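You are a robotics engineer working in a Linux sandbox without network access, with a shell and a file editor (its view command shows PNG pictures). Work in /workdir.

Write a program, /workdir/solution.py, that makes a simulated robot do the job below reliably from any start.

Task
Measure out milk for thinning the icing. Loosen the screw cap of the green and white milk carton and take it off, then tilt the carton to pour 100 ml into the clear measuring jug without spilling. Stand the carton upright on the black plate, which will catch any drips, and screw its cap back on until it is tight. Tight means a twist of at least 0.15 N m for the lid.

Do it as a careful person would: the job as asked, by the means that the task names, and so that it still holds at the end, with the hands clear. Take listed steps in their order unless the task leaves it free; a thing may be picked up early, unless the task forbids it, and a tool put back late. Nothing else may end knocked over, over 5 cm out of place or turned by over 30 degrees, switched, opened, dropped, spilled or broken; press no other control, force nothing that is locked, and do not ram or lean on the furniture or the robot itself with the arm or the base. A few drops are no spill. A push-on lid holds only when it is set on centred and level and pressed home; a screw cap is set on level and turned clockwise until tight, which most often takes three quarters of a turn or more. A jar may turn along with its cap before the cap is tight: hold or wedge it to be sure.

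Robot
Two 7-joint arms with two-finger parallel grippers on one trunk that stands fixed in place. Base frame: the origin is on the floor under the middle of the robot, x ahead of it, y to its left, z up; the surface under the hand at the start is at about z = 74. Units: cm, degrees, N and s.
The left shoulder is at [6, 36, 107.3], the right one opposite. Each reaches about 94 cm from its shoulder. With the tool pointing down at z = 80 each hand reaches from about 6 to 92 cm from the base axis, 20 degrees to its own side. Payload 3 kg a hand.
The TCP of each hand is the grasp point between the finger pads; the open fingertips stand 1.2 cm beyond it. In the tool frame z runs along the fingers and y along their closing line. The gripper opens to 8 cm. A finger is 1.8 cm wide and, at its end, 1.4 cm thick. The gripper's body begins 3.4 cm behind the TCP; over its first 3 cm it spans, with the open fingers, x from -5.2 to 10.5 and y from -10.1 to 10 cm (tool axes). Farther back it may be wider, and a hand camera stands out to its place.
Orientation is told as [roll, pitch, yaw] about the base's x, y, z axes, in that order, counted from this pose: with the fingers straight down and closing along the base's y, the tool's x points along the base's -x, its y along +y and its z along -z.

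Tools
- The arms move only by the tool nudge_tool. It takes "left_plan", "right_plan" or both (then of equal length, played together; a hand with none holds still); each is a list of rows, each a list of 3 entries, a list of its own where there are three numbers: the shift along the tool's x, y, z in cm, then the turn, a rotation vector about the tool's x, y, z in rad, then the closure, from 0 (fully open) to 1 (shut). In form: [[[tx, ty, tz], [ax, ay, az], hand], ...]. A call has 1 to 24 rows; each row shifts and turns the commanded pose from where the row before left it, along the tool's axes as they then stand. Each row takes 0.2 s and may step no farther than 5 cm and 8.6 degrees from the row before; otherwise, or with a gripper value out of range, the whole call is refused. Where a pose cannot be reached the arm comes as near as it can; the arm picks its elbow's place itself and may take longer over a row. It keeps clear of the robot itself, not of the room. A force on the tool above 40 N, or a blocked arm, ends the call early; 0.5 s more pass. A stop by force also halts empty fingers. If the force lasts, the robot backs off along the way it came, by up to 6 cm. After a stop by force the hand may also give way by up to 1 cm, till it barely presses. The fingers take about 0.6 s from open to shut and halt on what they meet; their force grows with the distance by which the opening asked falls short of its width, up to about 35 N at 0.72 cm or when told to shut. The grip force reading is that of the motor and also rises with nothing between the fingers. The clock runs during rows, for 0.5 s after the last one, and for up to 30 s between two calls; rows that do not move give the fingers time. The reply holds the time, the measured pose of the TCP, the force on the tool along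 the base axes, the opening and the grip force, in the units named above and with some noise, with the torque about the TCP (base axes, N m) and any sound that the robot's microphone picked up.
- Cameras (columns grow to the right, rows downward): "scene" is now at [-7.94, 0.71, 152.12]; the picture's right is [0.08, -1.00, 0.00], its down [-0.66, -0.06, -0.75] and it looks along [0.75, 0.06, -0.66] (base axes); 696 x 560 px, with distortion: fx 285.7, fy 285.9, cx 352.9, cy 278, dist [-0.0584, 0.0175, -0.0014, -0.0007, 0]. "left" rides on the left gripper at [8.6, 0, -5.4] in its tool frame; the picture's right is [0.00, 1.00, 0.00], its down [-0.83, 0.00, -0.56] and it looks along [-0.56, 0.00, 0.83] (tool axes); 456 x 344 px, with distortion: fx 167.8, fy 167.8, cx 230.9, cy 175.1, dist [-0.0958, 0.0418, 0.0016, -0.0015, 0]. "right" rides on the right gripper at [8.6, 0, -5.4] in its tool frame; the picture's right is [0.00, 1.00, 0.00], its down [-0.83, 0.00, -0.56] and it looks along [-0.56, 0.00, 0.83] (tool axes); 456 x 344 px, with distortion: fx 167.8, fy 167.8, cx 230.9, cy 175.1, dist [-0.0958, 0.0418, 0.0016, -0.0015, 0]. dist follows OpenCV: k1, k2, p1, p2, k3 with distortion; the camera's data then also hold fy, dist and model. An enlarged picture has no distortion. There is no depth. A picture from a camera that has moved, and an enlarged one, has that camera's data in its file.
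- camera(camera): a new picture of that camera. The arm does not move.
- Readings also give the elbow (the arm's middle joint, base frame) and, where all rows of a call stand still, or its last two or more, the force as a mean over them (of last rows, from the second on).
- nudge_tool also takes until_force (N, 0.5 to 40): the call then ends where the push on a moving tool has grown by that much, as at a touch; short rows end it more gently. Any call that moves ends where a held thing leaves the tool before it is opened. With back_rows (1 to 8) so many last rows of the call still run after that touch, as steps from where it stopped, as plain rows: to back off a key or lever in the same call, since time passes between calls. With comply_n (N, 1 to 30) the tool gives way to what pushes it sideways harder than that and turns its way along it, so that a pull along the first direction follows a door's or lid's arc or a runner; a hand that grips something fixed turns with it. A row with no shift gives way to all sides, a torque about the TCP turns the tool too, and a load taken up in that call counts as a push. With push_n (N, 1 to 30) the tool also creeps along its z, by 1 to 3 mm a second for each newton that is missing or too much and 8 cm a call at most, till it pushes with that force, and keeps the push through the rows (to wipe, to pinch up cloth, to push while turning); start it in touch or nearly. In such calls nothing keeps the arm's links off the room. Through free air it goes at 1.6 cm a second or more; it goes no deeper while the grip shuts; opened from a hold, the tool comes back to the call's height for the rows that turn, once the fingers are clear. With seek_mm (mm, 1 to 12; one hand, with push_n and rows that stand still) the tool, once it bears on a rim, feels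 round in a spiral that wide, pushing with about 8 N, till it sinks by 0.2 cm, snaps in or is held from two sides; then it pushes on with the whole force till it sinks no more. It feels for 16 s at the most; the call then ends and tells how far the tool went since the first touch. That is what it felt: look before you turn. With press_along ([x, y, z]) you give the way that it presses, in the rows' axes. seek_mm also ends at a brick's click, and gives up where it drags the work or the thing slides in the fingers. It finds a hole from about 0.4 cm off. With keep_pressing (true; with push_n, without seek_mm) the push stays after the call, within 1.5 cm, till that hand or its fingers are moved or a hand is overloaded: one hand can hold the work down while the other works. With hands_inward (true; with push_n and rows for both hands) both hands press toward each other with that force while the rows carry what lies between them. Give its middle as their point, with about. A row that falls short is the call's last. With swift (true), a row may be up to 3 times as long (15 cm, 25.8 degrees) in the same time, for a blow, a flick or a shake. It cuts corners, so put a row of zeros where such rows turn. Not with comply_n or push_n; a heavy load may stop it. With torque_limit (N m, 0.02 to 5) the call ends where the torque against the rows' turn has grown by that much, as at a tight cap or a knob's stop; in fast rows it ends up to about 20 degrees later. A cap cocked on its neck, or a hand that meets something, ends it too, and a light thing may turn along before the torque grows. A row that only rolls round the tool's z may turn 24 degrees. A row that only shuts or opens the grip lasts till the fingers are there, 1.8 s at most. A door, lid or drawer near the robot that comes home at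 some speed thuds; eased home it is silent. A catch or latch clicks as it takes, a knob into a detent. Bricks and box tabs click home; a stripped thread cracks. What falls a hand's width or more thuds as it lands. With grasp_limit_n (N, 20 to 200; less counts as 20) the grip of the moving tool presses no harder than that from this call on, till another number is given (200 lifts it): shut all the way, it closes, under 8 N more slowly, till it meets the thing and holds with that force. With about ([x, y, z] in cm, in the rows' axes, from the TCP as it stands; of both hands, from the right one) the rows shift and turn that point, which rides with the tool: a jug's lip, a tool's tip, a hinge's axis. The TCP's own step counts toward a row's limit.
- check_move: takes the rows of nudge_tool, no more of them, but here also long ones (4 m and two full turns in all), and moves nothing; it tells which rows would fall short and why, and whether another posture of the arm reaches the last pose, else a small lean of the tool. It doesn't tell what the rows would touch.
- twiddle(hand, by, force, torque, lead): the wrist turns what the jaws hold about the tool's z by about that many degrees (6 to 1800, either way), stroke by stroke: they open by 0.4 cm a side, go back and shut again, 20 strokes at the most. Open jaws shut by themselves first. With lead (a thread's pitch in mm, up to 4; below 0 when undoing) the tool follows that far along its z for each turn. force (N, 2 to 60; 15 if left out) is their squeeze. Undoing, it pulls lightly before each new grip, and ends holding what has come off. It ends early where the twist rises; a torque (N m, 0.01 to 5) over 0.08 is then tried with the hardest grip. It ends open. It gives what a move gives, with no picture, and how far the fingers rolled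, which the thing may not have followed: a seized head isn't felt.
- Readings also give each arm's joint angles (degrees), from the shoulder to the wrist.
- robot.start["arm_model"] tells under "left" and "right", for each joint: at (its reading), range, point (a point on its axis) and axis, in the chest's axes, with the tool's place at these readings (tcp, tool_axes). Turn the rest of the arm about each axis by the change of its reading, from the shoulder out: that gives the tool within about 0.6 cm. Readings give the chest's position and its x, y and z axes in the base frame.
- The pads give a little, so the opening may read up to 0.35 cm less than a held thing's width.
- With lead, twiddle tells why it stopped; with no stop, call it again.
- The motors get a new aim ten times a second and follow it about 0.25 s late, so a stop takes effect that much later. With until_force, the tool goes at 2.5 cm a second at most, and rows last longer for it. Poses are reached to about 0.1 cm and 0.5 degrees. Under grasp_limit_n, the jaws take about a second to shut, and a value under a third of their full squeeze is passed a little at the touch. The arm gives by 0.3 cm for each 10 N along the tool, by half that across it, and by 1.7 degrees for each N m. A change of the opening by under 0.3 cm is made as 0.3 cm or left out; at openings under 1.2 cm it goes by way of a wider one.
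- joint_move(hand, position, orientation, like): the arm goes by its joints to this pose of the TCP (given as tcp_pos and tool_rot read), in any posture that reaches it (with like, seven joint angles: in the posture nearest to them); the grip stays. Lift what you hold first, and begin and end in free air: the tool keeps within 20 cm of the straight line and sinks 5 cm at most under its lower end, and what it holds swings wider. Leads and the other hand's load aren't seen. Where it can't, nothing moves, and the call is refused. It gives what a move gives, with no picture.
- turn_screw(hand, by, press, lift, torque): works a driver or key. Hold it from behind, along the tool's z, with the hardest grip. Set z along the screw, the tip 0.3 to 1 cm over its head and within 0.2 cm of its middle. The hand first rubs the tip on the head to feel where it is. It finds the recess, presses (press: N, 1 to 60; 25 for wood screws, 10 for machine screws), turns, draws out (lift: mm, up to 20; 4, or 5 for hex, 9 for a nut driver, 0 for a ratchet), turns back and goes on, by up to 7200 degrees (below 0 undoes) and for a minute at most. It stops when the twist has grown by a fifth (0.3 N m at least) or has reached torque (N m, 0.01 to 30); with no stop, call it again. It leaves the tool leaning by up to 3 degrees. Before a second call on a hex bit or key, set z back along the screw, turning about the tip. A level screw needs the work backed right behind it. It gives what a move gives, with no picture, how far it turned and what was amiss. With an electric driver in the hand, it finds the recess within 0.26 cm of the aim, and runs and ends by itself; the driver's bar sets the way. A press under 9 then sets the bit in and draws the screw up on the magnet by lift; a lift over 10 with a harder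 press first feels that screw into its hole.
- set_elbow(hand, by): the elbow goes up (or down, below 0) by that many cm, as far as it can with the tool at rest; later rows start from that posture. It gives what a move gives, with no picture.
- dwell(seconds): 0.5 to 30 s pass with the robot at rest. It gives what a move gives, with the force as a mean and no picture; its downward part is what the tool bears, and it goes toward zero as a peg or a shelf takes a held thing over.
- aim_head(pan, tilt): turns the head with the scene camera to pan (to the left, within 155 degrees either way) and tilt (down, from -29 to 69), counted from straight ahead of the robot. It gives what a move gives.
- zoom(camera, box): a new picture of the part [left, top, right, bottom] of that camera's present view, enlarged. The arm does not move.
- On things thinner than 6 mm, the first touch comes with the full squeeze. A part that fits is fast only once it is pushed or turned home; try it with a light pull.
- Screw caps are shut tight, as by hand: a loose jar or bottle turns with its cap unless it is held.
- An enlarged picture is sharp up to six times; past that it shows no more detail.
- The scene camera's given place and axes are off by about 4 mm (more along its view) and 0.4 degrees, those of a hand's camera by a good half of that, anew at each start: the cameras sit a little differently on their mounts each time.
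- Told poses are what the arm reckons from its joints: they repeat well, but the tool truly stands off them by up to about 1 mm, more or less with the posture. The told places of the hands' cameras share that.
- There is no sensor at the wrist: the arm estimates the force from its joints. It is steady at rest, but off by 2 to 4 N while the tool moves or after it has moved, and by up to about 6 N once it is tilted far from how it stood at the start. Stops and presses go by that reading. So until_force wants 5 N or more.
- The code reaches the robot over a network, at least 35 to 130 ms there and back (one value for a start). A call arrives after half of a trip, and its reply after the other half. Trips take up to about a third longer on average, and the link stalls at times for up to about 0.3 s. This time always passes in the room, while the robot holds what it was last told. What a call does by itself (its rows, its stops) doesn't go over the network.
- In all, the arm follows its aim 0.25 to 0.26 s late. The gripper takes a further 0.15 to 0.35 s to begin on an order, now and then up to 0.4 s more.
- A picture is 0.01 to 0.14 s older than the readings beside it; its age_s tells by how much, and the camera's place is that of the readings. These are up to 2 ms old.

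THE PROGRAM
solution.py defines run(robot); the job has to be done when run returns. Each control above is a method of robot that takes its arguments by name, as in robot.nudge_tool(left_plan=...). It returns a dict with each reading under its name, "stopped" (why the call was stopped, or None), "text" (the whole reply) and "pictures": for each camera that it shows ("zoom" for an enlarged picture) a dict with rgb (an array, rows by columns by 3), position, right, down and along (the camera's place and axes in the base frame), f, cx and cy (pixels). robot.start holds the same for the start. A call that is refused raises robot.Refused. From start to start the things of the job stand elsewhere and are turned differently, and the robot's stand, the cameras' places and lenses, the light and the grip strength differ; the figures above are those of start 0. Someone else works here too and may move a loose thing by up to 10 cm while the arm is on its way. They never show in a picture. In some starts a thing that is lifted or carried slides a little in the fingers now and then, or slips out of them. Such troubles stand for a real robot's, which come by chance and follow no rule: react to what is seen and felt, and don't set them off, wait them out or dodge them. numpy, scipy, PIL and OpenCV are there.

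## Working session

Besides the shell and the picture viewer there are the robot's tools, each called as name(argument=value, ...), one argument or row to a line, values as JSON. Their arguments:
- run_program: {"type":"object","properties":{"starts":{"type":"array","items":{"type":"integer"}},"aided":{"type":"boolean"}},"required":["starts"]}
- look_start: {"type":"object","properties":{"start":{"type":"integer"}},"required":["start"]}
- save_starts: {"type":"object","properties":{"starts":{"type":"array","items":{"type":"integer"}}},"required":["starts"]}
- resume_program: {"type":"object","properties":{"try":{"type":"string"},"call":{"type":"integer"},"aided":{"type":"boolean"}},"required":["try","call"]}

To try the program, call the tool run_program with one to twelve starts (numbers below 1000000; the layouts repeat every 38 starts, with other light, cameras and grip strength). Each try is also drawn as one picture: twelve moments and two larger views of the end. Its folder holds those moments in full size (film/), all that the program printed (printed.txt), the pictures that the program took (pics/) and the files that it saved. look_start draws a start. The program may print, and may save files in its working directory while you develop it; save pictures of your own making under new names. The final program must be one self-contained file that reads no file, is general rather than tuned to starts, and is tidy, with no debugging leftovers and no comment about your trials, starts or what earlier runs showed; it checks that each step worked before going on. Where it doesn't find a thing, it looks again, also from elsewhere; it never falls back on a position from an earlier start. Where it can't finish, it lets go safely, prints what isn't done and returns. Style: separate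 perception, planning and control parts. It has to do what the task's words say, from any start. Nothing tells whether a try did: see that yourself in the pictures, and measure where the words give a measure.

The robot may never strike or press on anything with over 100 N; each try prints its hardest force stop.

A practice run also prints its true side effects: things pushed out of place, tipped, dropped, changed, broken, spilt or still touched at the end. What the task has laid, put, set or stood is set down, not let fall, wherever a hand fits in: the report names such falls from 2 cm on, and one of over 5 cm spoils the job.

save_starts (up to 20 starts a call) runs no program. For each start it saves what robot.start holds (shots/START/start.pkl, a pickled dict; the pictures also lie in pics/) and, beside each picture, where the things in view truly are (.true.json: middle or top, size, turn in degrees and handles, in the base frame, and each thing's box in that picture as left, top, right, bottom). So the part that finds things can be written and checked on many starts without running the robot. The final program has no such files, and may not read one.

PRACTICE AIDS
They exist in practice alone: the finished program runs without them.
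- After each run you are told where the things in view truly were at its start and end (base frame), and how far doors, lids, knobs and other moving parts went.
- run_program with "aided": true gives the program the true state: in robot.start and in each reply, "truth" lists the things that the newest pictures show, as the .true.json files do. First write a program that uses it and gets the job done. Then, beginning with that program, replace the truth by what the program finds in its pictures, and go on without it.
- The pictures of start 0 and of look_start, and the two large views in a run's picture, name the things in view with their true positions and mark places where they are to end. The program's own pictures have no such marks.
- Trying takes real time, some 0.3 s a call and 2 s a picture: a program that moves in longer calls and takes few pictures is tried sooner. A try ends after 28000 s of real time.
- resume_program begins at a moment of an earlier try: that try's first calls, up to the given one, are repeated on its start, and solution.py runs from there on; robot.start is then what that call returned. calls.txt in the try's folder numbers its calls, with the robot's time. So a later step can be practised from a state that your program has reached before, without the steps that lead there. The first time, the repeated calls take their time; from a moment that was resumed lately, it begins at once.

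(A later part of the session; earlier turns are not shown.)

```bash
cd /workdir; cat src/c_plan.py
```

```text
# ==================================================================== PLANNING
GRIP_HEIGHT = 8.5           # of the right hand's grasp above the carton's foot
HIGH_GRIP = 20.3            # the same, for a grasp over the jug's rim
GRIP_SHORT = 0.45           # the grasp point stays this far short of the carton's axis
STAND_OFF = 9.0             # the right hand comes down this far from the grasp
READY_Z = 114.0             # at this height the level hand clears everything
CROSS_Z = 104.0             # and at this one the hand that points down
CARRY_GAP = 4.5             # under the carton's foot while it is carried
WAIT_GAP = 3.0              # the carton waits this far from where its tilt begins
LOOK_GAP = 6.0              # the left hand looks at the cap or the neck from this far above
LOOKOUT_Z = 122.0           # of the left camera while it looks at the jug or the plate
PICK_HEIGHT = 0.7           # of the left hand's grasp point above the middle of the lying cap
GAUGE_HEIGHT = 10.5         # of the left camera above the table while it reads the level
GAUGE_TILT = 45.0           # no milk flows up to this tilt
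MAX_TILT = 97.0
SAFE_GAP = 1.0              # least planned distance from any thing
ARM_GAP = 3.0               # least planned distance between the arms
LEFT_REACH = 72.5           # from the shoulder, over the table, with the hand pointing down
HIGH_REACH = 62.0           # the same at the height where it parks
ELBOW_OPEN = 36.0           # the elbow's angle near which the arm is stretched out

# Tilt, the lip's distance short of the jug's axis, the lip's height above the table.
POUR_TRACK = np.array([(0, 20.0, 27.8), (20, 13.5, 27.0), (30, 10.0, 26.0), (40, 6.0, 24.8), (50, 2.5, 23.7),
                       (55, 1.2, 23.2), (60, 0.0, 22.9), (65, -1.2, 22.6), (70, -1.5, 21.7), (75, -1.5, 20.9),
                       (80, -1.5, 20.0), (85, -1.5, 19.3), (90, -1.5, 18.7), (100, -1.0, 18.4)])
POUR_ASIDE = 0.8            # the lip stays this far to the hand's side of the jug's axis

HAND_POINTS = np.vstack([box_surface((-2.4, -10.1, -10.0), (2.4, 10.1, -3.4), 1.7),
                         box_surface((-3.2, -5.0, -10.0), (3.2, 5.0, -5.0), 3.4),
                         box_surface((7.0, -1.6, -7.6), (10.6, 1.6, -3.4), 2.2),
                         box_surface((-0.9, -5.6, -3.4), (0.9, 5.6, 1.2), 2.3)])
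CARTON_POINTS = box_surface((-CARTON_HALF, -CARTON_HALF, 0), (CARTON_HALF, CARTON_HALF, CARTON_TOP), 1.4)
HAND_BALLS = np.array([(0, y, -6.7, 4.3) for y in (-7, -3.5, 0, 3.5, 7)] + [(8.8, 0, -5.5, 2.8), (0, 0, -1, 3.0)])


def level_hand(heading):
    """Fingers level and along the heading, camera on top."""
    ahead = towards(heading)
    return np.c_[Z, np.cross(ahead, Z), ahead]


def down_hand(yaw):
    return turn(Z, yaw) @ FINGERS_DOWN


def grasp_pose(foot, heading, height, back=0.0):
    return pose(foot + height * Z - (GRIP_SHORT + back) * towards(heading), level_hand(heading))


def hold_at(height):
    """The carton's pose in the right hand's axes; the carton's own x runs along the fingers."""
    return np.linalg.inv(grasp_pose(np.zeros(3), 0.0, height))


def raised_to(matrix, z):
    return pose(at_height(place_of(matrix), z), matrix[:3, :3])


def standing_pose(foot, heading, hold):
    """The right hand's pose that has the carton upright at foot."""
    return pose(foot, turn(Z, heading)) @ np.linalg.inv(hold)


def pouring_pose(jug, heading, side, hold, tilt, short, height):
    """The right hand's pose that has the carton tilted toward the jug, from its left (side 1) or right (-1)."""
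    ahead = towards(heading)
    lip = jug.foot + short * towards(heading + 90 * side) - POUR_ASIDE * ahead + height * Z
    rotation = turn(ahead, side * tilt) @ level_hand(heading)
    return pose(lip - rotation @ carry(hold, (0, -side * LIP_RADIUS, LIP_HEIGHT)), rotation)


@dataclass
class PourTrack:
    """Where the lip goes as the carton tilts: rows as in POUR_TRACK."""
    heading: float
    side: int
    rows: np.ndarray
    detour: float           # how far it strays from the usual track where milk may flow

    @classmethod
    def around(cls, jug, heading, side, hold):
        """The usual track, drawn back or raised where the hand or the carton would come near the jug."""
        body = np.vstack([HAND_POINTS, carry(hold, CARTON_POINTS)])
        rows, detour = [], 0.0
        for tilt, short, height in POUR_TRACK:
            weight = np.interp(tilt, (50, 70), (0.3, 1.5))
            changes = itertools.product((0, 0.7, 1.5, 2.5, 4), (0, 0.6, 1.2, 2, 3))
            for back, up in sorted(changes, key=lambda change: weight * change[0] + change[1]):
                hand = pouring_pose(jug, heading, side, hold, tilt, short + back, height + up)
                if jug.distance(carry(hand, body)).min() >= SAFE_GAP + 0.3:
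                    break
            else:
                return None
            rows.append((tilt, short + back, height + up))
            if 60 < tilt <= 90:
                detour = max(detour, weight * back + up)
        return cls(heading, side, np.array(rows), detour)

    def pose_at(self, jug, hold, tilt):
        short, height = (np.interp(tilt, self.rows[:, 0], self.rows[:, i]) for i in (1, 2))
        return pouring_pose(jug, self.heading, self.side, hold, tilt, short, height)


def carton_holds(tilt):
    """How much milk stays in the carton at this tilt."""
    width = 2 * CARTON_HALF - 0.1
    behind_lip = np.linspace(LIP_HEIGHT - CARTON_TOP, LIP_HEIGHT, 200)
    depth = np.clip(width / 2 - LIP_RADIUS + behind_lip / np.tan(np.radians(tilt)), 0, width)
    return float(depth.mean() * width * CARTON_TOP)


def tilt_to_pour(tilt, ml):
    """The tilt at which the carton holds so much less than at this one."""
    tilts = np.arange(MAX_TILT, GAUGE_TILT - 10, -0.5)
    return float(np.interp(carton_holds(tilt) - ml, [carton_holds(t) for t in tilts], tilts))


def viewing_pose(eye, target, raised=8.0):
    """A hand's pose with its camera at eye and the target that many degrees from the
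    picture's middle, on the side away from the fingers."""
    sight = target - eye
    rise = np.degrees(np.arctan2(sight[2], np.hypot(sight[0], sight[1])))
    rotation = turn(Z, heading_of(sight)) @ turn(Y, CAMERA_LEAN - 90 - rise - raised) @ FINGERS_DOWN
    return pose(eye - rotation @ CAMERA_PLACE, rotation)


LEFT_PARK = pose((33.0, 50.0, 120.0), down_hand(0.0))
SURVEY_POSES = {"left": viewing_pose(np.array([42.0, 26.0, 124.0]), np.array([63.0, -2.0, 80.0]), 14.0),
                "right": viewing_pose(np.array([42.0, -34.0, 124.0]), np.array([64.0, -22.0, 80.0]), 14.0)}


class Arm:
    """Kinematics and a coarse shape of one arm."""

    def __init__(self, start, hand):
        model, chest = start["arm_model"][hand], np.array(start["chest position"])
        self.home = np.array(model["at"])
        self.low, self.high = np.array(model["range"]).T
        self.low[3] = ELBOW_OPEN
        self.points = np.array(model["point"]) + chest
        self.axes = unit(np.array(model["axis"]))
        axes = Rotation.from_matrix(np.array(model["tool_axes"]).T).as_matrix()
        self.tool = pose(np.array(model["tcp"]) + chest, axes)
        self.shoulder = self.points[0]
        self.bulge = 7.0 if hand == "right" else -7.0       # of the forearm, along the wrist's axis

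    def forward(self, joints):
        """The tool's pose, and a point and the direction of each joint's axis."""
        rotation, shift = np.eye(3), np.zeros(3)
        points, axes = np.empty((7, 3)), np.empty((7, 3))
        for i in range(7):
            points[i], axes[i] = rotation @ self.points[i] + shift, rotation @ self.axes[i]
            step = turn(axes[i], joints[i] - self.home[i])
            rotation, shift = step @ rotation, step @ (shift - points[i]) + points[i]
        return pose(shift, rotation) @ self.tool, points, axes

    def solve(self, goal, joints, rounds=12):
        """The joint angles for a pose, by the least motion from joints; None if there are none."""
        joints = np.array(joints, float)
        for _ in range(rounds):
            tool, points, axes = self.forward(joints)
            error = np.r_[(place_of(goal) - place_of(tool)) / 30, rotation_vector(goal[:3, :3] @ tool[:3, :3].T)]
            if np.linalg.norm(error) < 3e-3:
                return joints
            jacobian = np.vstack([np.cross(axes, place_of(tool) - points).T / 30, axes.T])
            change = jacobian.T @ np.linalg.solve(jacobian @ jacobian.T + 1e-3 * np.eye(6), error)
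            joints = np.clip(joints + np.degrees(change) * min(1, 0.4 / np.abs(change).max()), self.low, self.high)
        return None

    def freedom(self, joints):
        """Degrees left to the nearest joint limit."""
        return float(np.minimum(joints - self.low, self.high - joints).min())

    def follow(self, joints, route):
        """The postures along a route of poses; None where a joint comes near its limit."""
        postures, last = [np.array(joints, float)], self.forward(joints)[0]
        least = min(4.0, self.freedom(postures[0]) - 0.5)
        for goal in route:
            for step in between(last, goal, 4.0, 10.0):
                postures.append(self.solve(step, postures[-1]))
                if postures[-1] is None or self.freedom(postures[-1]) < least:
                    return None
            last = goal
        return postures

    def shape(self, joints, hold=None, fine=False):
        """Balls (x, y, z, radius) that cover the links, the hand and a held carton."""
        tool, points, axes = self.forward(joints)
        wrist, across, fingers = points[4], axes[5], tool[:3, 2]
        forearm = axes[4] * np.sign(axes[4] @ (wrist - points[3]))
        centres = [points[2], points[3], wrist]
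        centres += [wrist - back * forearm for back in (22, 29, 36)]
        centres += [wrist - back * forearm + self.bulge * across for back in (0, 6, 12, 17)]
        centres += [points[6] - back * fingers for back in (4, 8, 12.5)]
        balls = [np.c_[centres, [7.5, 7.5, 5.5] + [6.5] * 3 + [5.7] * 4 + [5.2] * 3]]
        parts = [(tool, HAND_POINTS if fine else HAND_BALLS)]
        if hold is not None:
            parts.append((tool @ hold, CARTON_POINTS if fine else CARTON_BALLS))
        for frame, part in parts:
            balls.append(np.c_[carry(frame, part[:, :3]), np.zeros(len(part)) if fine else part[:, 3]])
        return np.vstack(balls)

    def sweep(self, postures, hold=None, fine=False):
        return np.vstack([self.shape(joints, hold, fine) for joints in postures])


def gap_to(things, balls):
    return min(float((thing.distance(balls[:, :3]) - balls[:, 3]).min()) for thing in things)


def gap_between(balls, others):
    spans = np.linalg.norm(balls[:, None, :3] - others[None, :, :3], axis=-1)
    return float((spans - balls[:, None, 3] - others[None, :, 3]).min())


def spread(spots, costs, apart):
    """The spots, the cheapest first, less those near to a cheaper one."""
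    kept = []
    for spot in spots[np.argsort(costs)]:
        if all(np.linalg.norm(spot - other) >= apart for other in kept):
            kept.append(spot)
    return kept


def headroom(balls):
    return float((balls[:, 2] - balls[:, 3]).min()) - TABLE


@dataclass
class Grasp:
    heading: float
    height: float
    ready: np.ndarray       # the posture above the place where the hand comes down
    holding: np.ndarray     # the posture at the grasp
    merit: float


@dataclass
class Carry:
    heading: float
    route: list
    postures: list
    merit: float


@dataclass
class Pour:
    track: PourTrack
    route: list             # to the place where the carton waits beside the jug
    waiting: np.ndarray     # the posture there
    tilting: list           # the postures from the tilt at which the level must be in view
    merit: float


class Planner:
    """Chooses grasps and routes that are within reach and clear of the things."""

    def __init__(self, start):
        self.left, self.right = Arm(start, "left"), Arm(start, "right")
        self.parked_joints = self.left.solve(LEFT_PARK, (-20, -25, 0, 130, 0, 75, -20), 40)
        self.parked = self.left.shape(self.parked_joints)

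    def comfort(self, postures, gap):
        """Room to the joint limits and to the things, each counted up to what is ample."""
        return min(min(self.right.freedom(joints) for joints in postures), 20.0) / 8 + min(gap, 3.0)

    def left_bearing(self, spot):
        return heading_of(spot - self.left.shoulder)

    def across(self, start, goal):
        """The left hand's way to a pose over the things: high as far as the arm reaches there, then slanting."""
        if start[2, 3] < goal[2, 3] + 5:
            return [raised_to(start, goal[2, 3]), goal]
        out = (place_of(goal) - self.left.shoulder)[:2]
        turning = self.left.shoulder[:2] + out * min(1.0, HIGH_REACH / np.linalg.norm(out))
        return [pose(at_height(turning, start[2, 3]), goal[:3, :3]), goal]

    def over_cap(self, foot):
        """The left arm's posture over the cap of a carton at foot; None if it can't work there."""
        bearing, joints = self.left_bearing(foot), None
        for height in (CAP_TOP + LOOK_GAP, CAP_TOP):
            seed = (-bearing, 20, 0, 90, 0, 60, -45) if joints is None else joints
            joints = self.left.solve(pose(foot + height * Z, down_hand(bearing - 45)), seed, 40)
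            if joints is None or self.left.freedom(joints) < 3:
                return None
        return joints

    def arms_apart(self, foot, right_joints):
        left_joints = self.over_cap(foot)
        if left_joints is None:
            return -np.inf
        return gap_between(self.left.shape(left_joints), self.right.shape(right_joints))

    def grasps(self, carton, things, height):
        """The side grasps of the standing carton that can be made, the best first."""
        bearing, found = heading_of(carton.foot - self.right.shoulder), []
        for heading in carton.yaw + np.arange(0, 360, 90):
            aside = wrap(heading - bearing)
            if abs(aside) > 135:
                continue
            goal, back = (grasp_pose(carton.foot, heading, height, b) for b in (0.0, STAND_OFF))
            bent = 180 - max(30, abs(aside))
            for swivel, wrist in itertools.product((-50, -30, -10, 15), (-bent, bent, 0)):
                holding = self.right.solve(goal, (bearing - 0.7 * swivel, 40, swivel, 120, wrist, 60, 0), 40)
                postures = None if holding is None else self.right.follow(holding, [back, raised_to(back, READY_Z)])
                if postures is None:
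                    continue
                balls = self.right.sweep(postures, fine=True)
                gap = gap_to(things, balls)
                apart = gap_between(self.right.sweep(postures[::3]), self.parked)
                if gap >= SAFE_GAP and headroom(balls) > 2.5 and apart >= ARM_GAP:
                    merit = self.comfort(postures, gap) - abs(swivel + 20) / 60
                    found.append(Grasp(wrap(heading), height, postures[-1], holding, merit))
        return sorted(found, key=lambda grasp: -grasp.merit)

    def transfer(self, joints, hold, goal, things):
        """The lowest clear way to take the upright carton to the hand's pose goal: route, postures, gap."""
        start = self.right.forward(joints)[0]
        needed, best = min(SAFE_GAP, gap_to(things, self.right.shape(joints, hold, True)) - 0.2), None
        for under, drawn_in in itertools.product((CARRY_GAP, JUG_HEIGHT + 3.0), (0.0, 8.0, -8.0, 16.0, 24.0)):
            ends = [shifted(end, max(0.0, TABLE + under - place_of(end @ hold)[2]) * Z) for end in (start, goal)]
            middle = blend(*ends, 0.5)
            middle = shifted(middle, drawn_in * towards(heading_of(self.right.shoulder - place_of(middle))))
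            route = [ends[0], middle, ends[1], goal]
            postures = self.right.follow(joints, route)
            if postures is None and drawn_in == 0:
                break
            gap = -np.inf if postures is None else gap_to(things, self.right.sweep(postures[1:], hold, fine=True))
            if gap >= SAFE_GAP + 0.5:
                return route, postures, gap
            if gap >= needed:
                needed, best = gap + 0.2, (route, postures, gap)
        return best

    def pours(self, joints, hold, jug):
        """The ways to bring the carton beside the jug and tilt it there, the best first."""
        bearing, found = heading_of(jug.foot - self.right.shoulder), []
        for side, heading in itertools.product((1, -1), bearing + np.arange(-110, -10, 8)):
            track = PourTrack.around(jug, heading, side, hold)
            if track is None:
                continue
            tilts = [track.pose_at(jug, hold, tilt) for tilt in np.arange(0, 96, 5)]
            way = self.transfer(joints, hold, shifted(tilts[0], WAIT_GAP * towards(heading + 90 * side)), [jug])
            postures = way and self.right.follow(way[1][-1], tilts)
            if not postures:
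                continue
            gap = gap_to([jug], self.right.sweep(postures, hold, fine=True))
            if gap >= SAFE_GAP - 0.2:
                merit = self.comfort(way[1] + postures, 2 * gap) - len(way[1]) / 30 - track.detour
                tilting = [q for q in postures if self.right.forward(q)[0][2, 0] < np.cos(np.radians(GAUGE_TILT - 1))]
                found.append(Pour(track, way[0], way[1][-1], tilting, merit))
        return sorted(found, key=lambda pour: -pour.merit)

    def left_way(self, left_joints, route, right_balls):
        """How far the left arm stays from the right one along a route, and from its joint limits."""
        postures = self.left.follow(left_joints, route)
        if postures is None:
            return -np.inf, 0.0
        apart = gap_between(self.left.sweep(postures[:0:-2]), right_balls)
        return apart, min(self.left.freedom(joints) for joints in postures)

    def gauge_route(self, left_joints, jug, plate, pour, hold):
        """The left hand's way to a place from where it sees the jug's base while milk may flow."""
        waiting = self.right.shape(pour.waiting, hold)
        moving = np.vstack([waiting, self.right.sweep(pour.tilting[::3], hold)])
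        skin = self.right.sweep(pour.tilting[::2], hold, fine=True)
        skin = skin[skin[:, 2] - skin[:, 3] < TABLE + GAUGE_HEIGHT + 2]
        level, best = jug.foot + 2.2 * Z, (-np.inf, None)
        for direction, distance in itertools.product(np.arange(50, 150, 8), (38.0, 44.0, 50.0)):
            eye = jug.foot + distance * towards(direction) + GAUGE_HEIGHT * Z
            seen = ring(level, JUG_FOOT_RADIUS, heading_of(eye - level) + np.array([90, 135, 180, 225, 270]))
            sight = (seen + np.linspace(0, 0.8, 17)[:, None, None] * (eye - seen)).reshape(-1, 3)
            view = gap_between(np.c_[sight, np.zeros(len(sight))], skin)
            low_sight = np.linspace(ring(jug.foot, JUG_FOOT_RADIUS, heading_of(eye - level)), eye, 20)
            if eye[0] < 30 or view < 1.0 or plate.distance(low_sight).min() < 0.3:
                continue
            goal = viewing_pose(eye, level)
            route = [raised_to(goal, READY_Z), goal]
            apart, freedom = self.left_way(left_joints, route, moving)
            if apart >= ARM_GAP:
                merit = min(view, 2.5) + min(apart, 8) / 3 + min(freedom, 20) / 8 - distance / 8
                best = max(best, (merit, route), key=lambda option: option[0])
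        return best[1]

    def pour_with_gauge(self, joints, hold, jug, plate):
        """The best pour whose level the left camera can read, and the left hand's way for that."""
        for pour in self.pours(joints, hold, jug)[:8]:
            route = self.gauge_route(self.parked_joints, jug, plate, pour, hold)
            if route is not None:
                return pour, route
        return None, None

    def lookouts(self, left_joints, targets, right_balls):
        """Ways for the left hand to high places from where it sees the targets, the best first."""
        centre, found = targets.mean(0), []
        inward = heading_of(self.left.shoulder - centre)
        start = self.left.forward(left_joints)[0]
        for distance, aside in itertools.product((14.0, 26.0, 38.0, 50.0, 62.0), (-70, -45, -20, 0, 25)):
            eye = at_height(centre, LOOKOUT_Z) + distance * towards(inward + aside)
            route = [raised_to(start, max(start[2, 3], READY_Z)), viewing_pose(eye, centre, 12.0)]
            apart, freedom = self.left_way(left_joints, route, right_balls)
            if apart >= ARM_GAP:
                seen = 1 - hidden(eye, targets, right_balls).mean()
                found.append((10 * seen - distance / 12 + min(apart, 8) / 5 + min(freedom, 20) / 10, route))
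        return [route for _, route in sorted(found, key=lambda option: -option[0])]

    def set_downs(self, joints, hold, foot, things, asides):
        """The ways to stand the held carton at foot and withdraw the hand, the best first."""
        bearing, found = heading_of(foot - self.right.shoulder), []
        for heading in bearing + asides:
            goal = standing_pose(foot, heading, hold)
            way = self.transfer(joints, hold, goal, things)
            back = shifted(goal, -STAND_OFF * towards(heading))
            leaving = way and self.right.follow(way[1][-1], [back, raised_to(back, READY_Z)])
            if not leaving:
                continue
            balls = self.right.sweep(leaving, fine=True)
            gap = min(way[2], gap_to(things, balls))
            if gap >= SAFE_GAP and headroom(balls) > 2.5:
                merit = self.comfort(way[1] + leaving, gap) - abs(wrap(heading - bearing + 40)) / 60
                found.append(Carry(heading, way[0], way[1], merit))
        return sorted(found, key=lambda way: -way.merit)

    def onto_plate(self, joints, hold, plate, jug):
        """The way to stand the carton on the plate, as near its middle as the arms reach."""
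        inward = towards(heading_of(self.right.shoulder - plate.foot))
        for offset in (0.0, 1.2, 1.8, 2.4, 3.0):
            foot = plate.foot + offset * inward + PLATE_FLOOR * Z
            for way in self.set_downs(joints, hold, foot, [jug], np.r_[-100:-30:8, -28:-4:4]):
                if self.arms_apart(foot, way.postures[-1]) >= ARM_GAP:
                    return way
        return None

    def onto_free_spot(self, joints, hold, jug, plate, room, needs):
        """The way to stand the carton on bare table nearby, from where the job can go on."""
        now = place_of(self.right.forward(joints)[0] @ hold)
        spots = np.array([(x, y, TABLE) for x in np.arange(44, 72, 1.5) for y in np.arange(-24, 22, 1.5)])
        spots = spots[(room(spots) > 5.2) & (jug.distance(spots + 8 * Z) > 10)]
        spots = spots[np.linalg.norm((spots - self.left.shoulder)[:, :2], axis=1) < LEFT_REACH]
        costs = np.linalg.norm(spots - now, axis=1) - 2 * np.minimum(jug.distance(spots + 8 * Z), 14)
        for spot in spread(spots, costs, 3.5)[:16]:
            for way in self.set_downs(joints, hold, spot, [jug, plate], np.r_[-70:-10:10, 20:110:10]):
                if self.final_grasp(Carton(spot, way.heading), jug, plate, *needs) is not None:
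                    return way
        return None

    def final_grasp(self, carton, jug, plate, to_pour, to_plate):
        """A low grasp for the rest of the job: with the wrist turned over, as pouring needs,
        and room for the left hand at the cap."""
        hold, best = hold_at(GRIP_HEIGHT), (-np.inf, None)
        grasps = [grasp for grasp in self.grasps(carton, [jug, plate], GRIP_HEIGHT)
                  if grasp.holding[4] < -20 and self.arms_apart(carton.foot, grasp.holding) >= ARM_GAP]
        for grasp in grasps[:4]:
            if not to_pour:
                if not to_plate or self.onto_plate(grasp.holding, hold, plate, jug) is not None:
                    return grasp
                continue
            pour = self.pour_with_gauge(grasp.holding, hold, jug, plate)[0]
            if pour is not None and self.onto_plate(pour.waiting, hold, plate, jug) is not None:
                best = max(best, (pour.merit + grasp.merit / 2, grasp), key=lambda option: option[0])
                if pour.track.detour == 0:
                    break
        return best[1]

    def any_grasp(self, carton, jug, plate):
        """A grasp that does for shifting the carton."""
        for height in (GRIP_HEIGHT, HIGH_GRIP):
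            for grasp in self.grasps(carton, [jug, plate], height):
                return grasp
        return None

    def down_to(self, left_joints, cap, things, right_balls):
        """The left hand's way, over the things and straight down, to its grasp of a cap lying at
        that place; None if there is none from which the camera sees the cap."""
        start, best = self.left.forward(left_joints)[0], (-np.inf, None)
        for yaw in self.left_bearing(cap) + np.arange(-120, 121, 30):
            goal = pose(cap + PICK_HEIGHT * Z, down_hand(yaw))
            sight = np.linspace(cap + Z, carry(goal, CAMERA_PLACE) + LOOK_GAP * Z, 8)
            if min(thing.distance(np.vstack([carry(goal, HAND_POINTS), sight])).min() for thing in things) < 2 * SAFE_GAP:
                continue
            route = [*self.across(start, raised_to(goal, CROSS_Z)), goal]
            postures = self.left.follow(left_joints, route)
            if postures is not None:
                apart = gap_between(self.left.sweep(postures[:0:-2]), right_balls)
                gap = gap_to(things, self.left.sweep(postures[:0:-2], fine=True))
                if apart >= ARM_GAP and gap >= SAFE_GAP:
                    merit = min(apart, 8) / 4 + min(gap, 4) + min(self.left.freedom(postures[-1]), 30) / 10 - len(postures) / 10
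                    best = max(best, (merit, route), key=lambda option: option[0])
        return best[1]

    def reaches_after(self, way, hold, cap, jug):
        """Whether the left hand gets at the cap once the carton has gone that way and is still held."""
        stood = Carton(place_of(way.route[-1] @ hold), way.heading)
        return self.down_to(self.parked_joints, cap, [stood, jug], self.right.shape(way.postures[-1])) is not None

    def to_cap_spot(self, left_joints, right_joints, carton, jug, room, later):
        """The left hand's way to stand the cap on bare table, if it can be at a spot that later(spot) accepts."""
        spots = np.array([(x, y, TABLE) for x in np.arange(44, 82, 1.0) for y in np.arange(-20, 35, 1.0)])
        spots = spots[(room(spots) > 2.9) & (carton.distance(spots + Z) > 4.5) & (jug.distance(spots + 8 * Z) > 9)]
        spots = spots[np.linalg.norm((spots - self.left.shoulder)[:, :2], axis=1) < LEFT_REACH]
        costs = np.linalg.norm(spots - self.left.shoulder, axis=1) / 8 - spots[:, 1] / 8 - np.minimum(room(spots), 5)
        first = None
        for spot in spread(spots + CAP_HEIGHT / 2 * Z, costs, 3.0)[:40]:
            if first is None or later(spot):
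                route = self.down_to(left_joints, spot, [carton, jug], self.right.shape(right_joints))
                if route and later(spot):
                    return route
                first = first or route
        return first

    def swing_gap(self, start, end, things):
        """How far the right arm stays from the things when it goes by its joints."""
        return gap_to(things, self.right.sweep(np.linspace(start, end, 12)))

    def parking_gap(self, left_joints, right_balls):
        """How far the left arm stays from the right one when it parks by its joints."""
        return gap_between(self.left.sweep(np.linspace(left_joints, self.parked_joints, 12)), right_balls)
```

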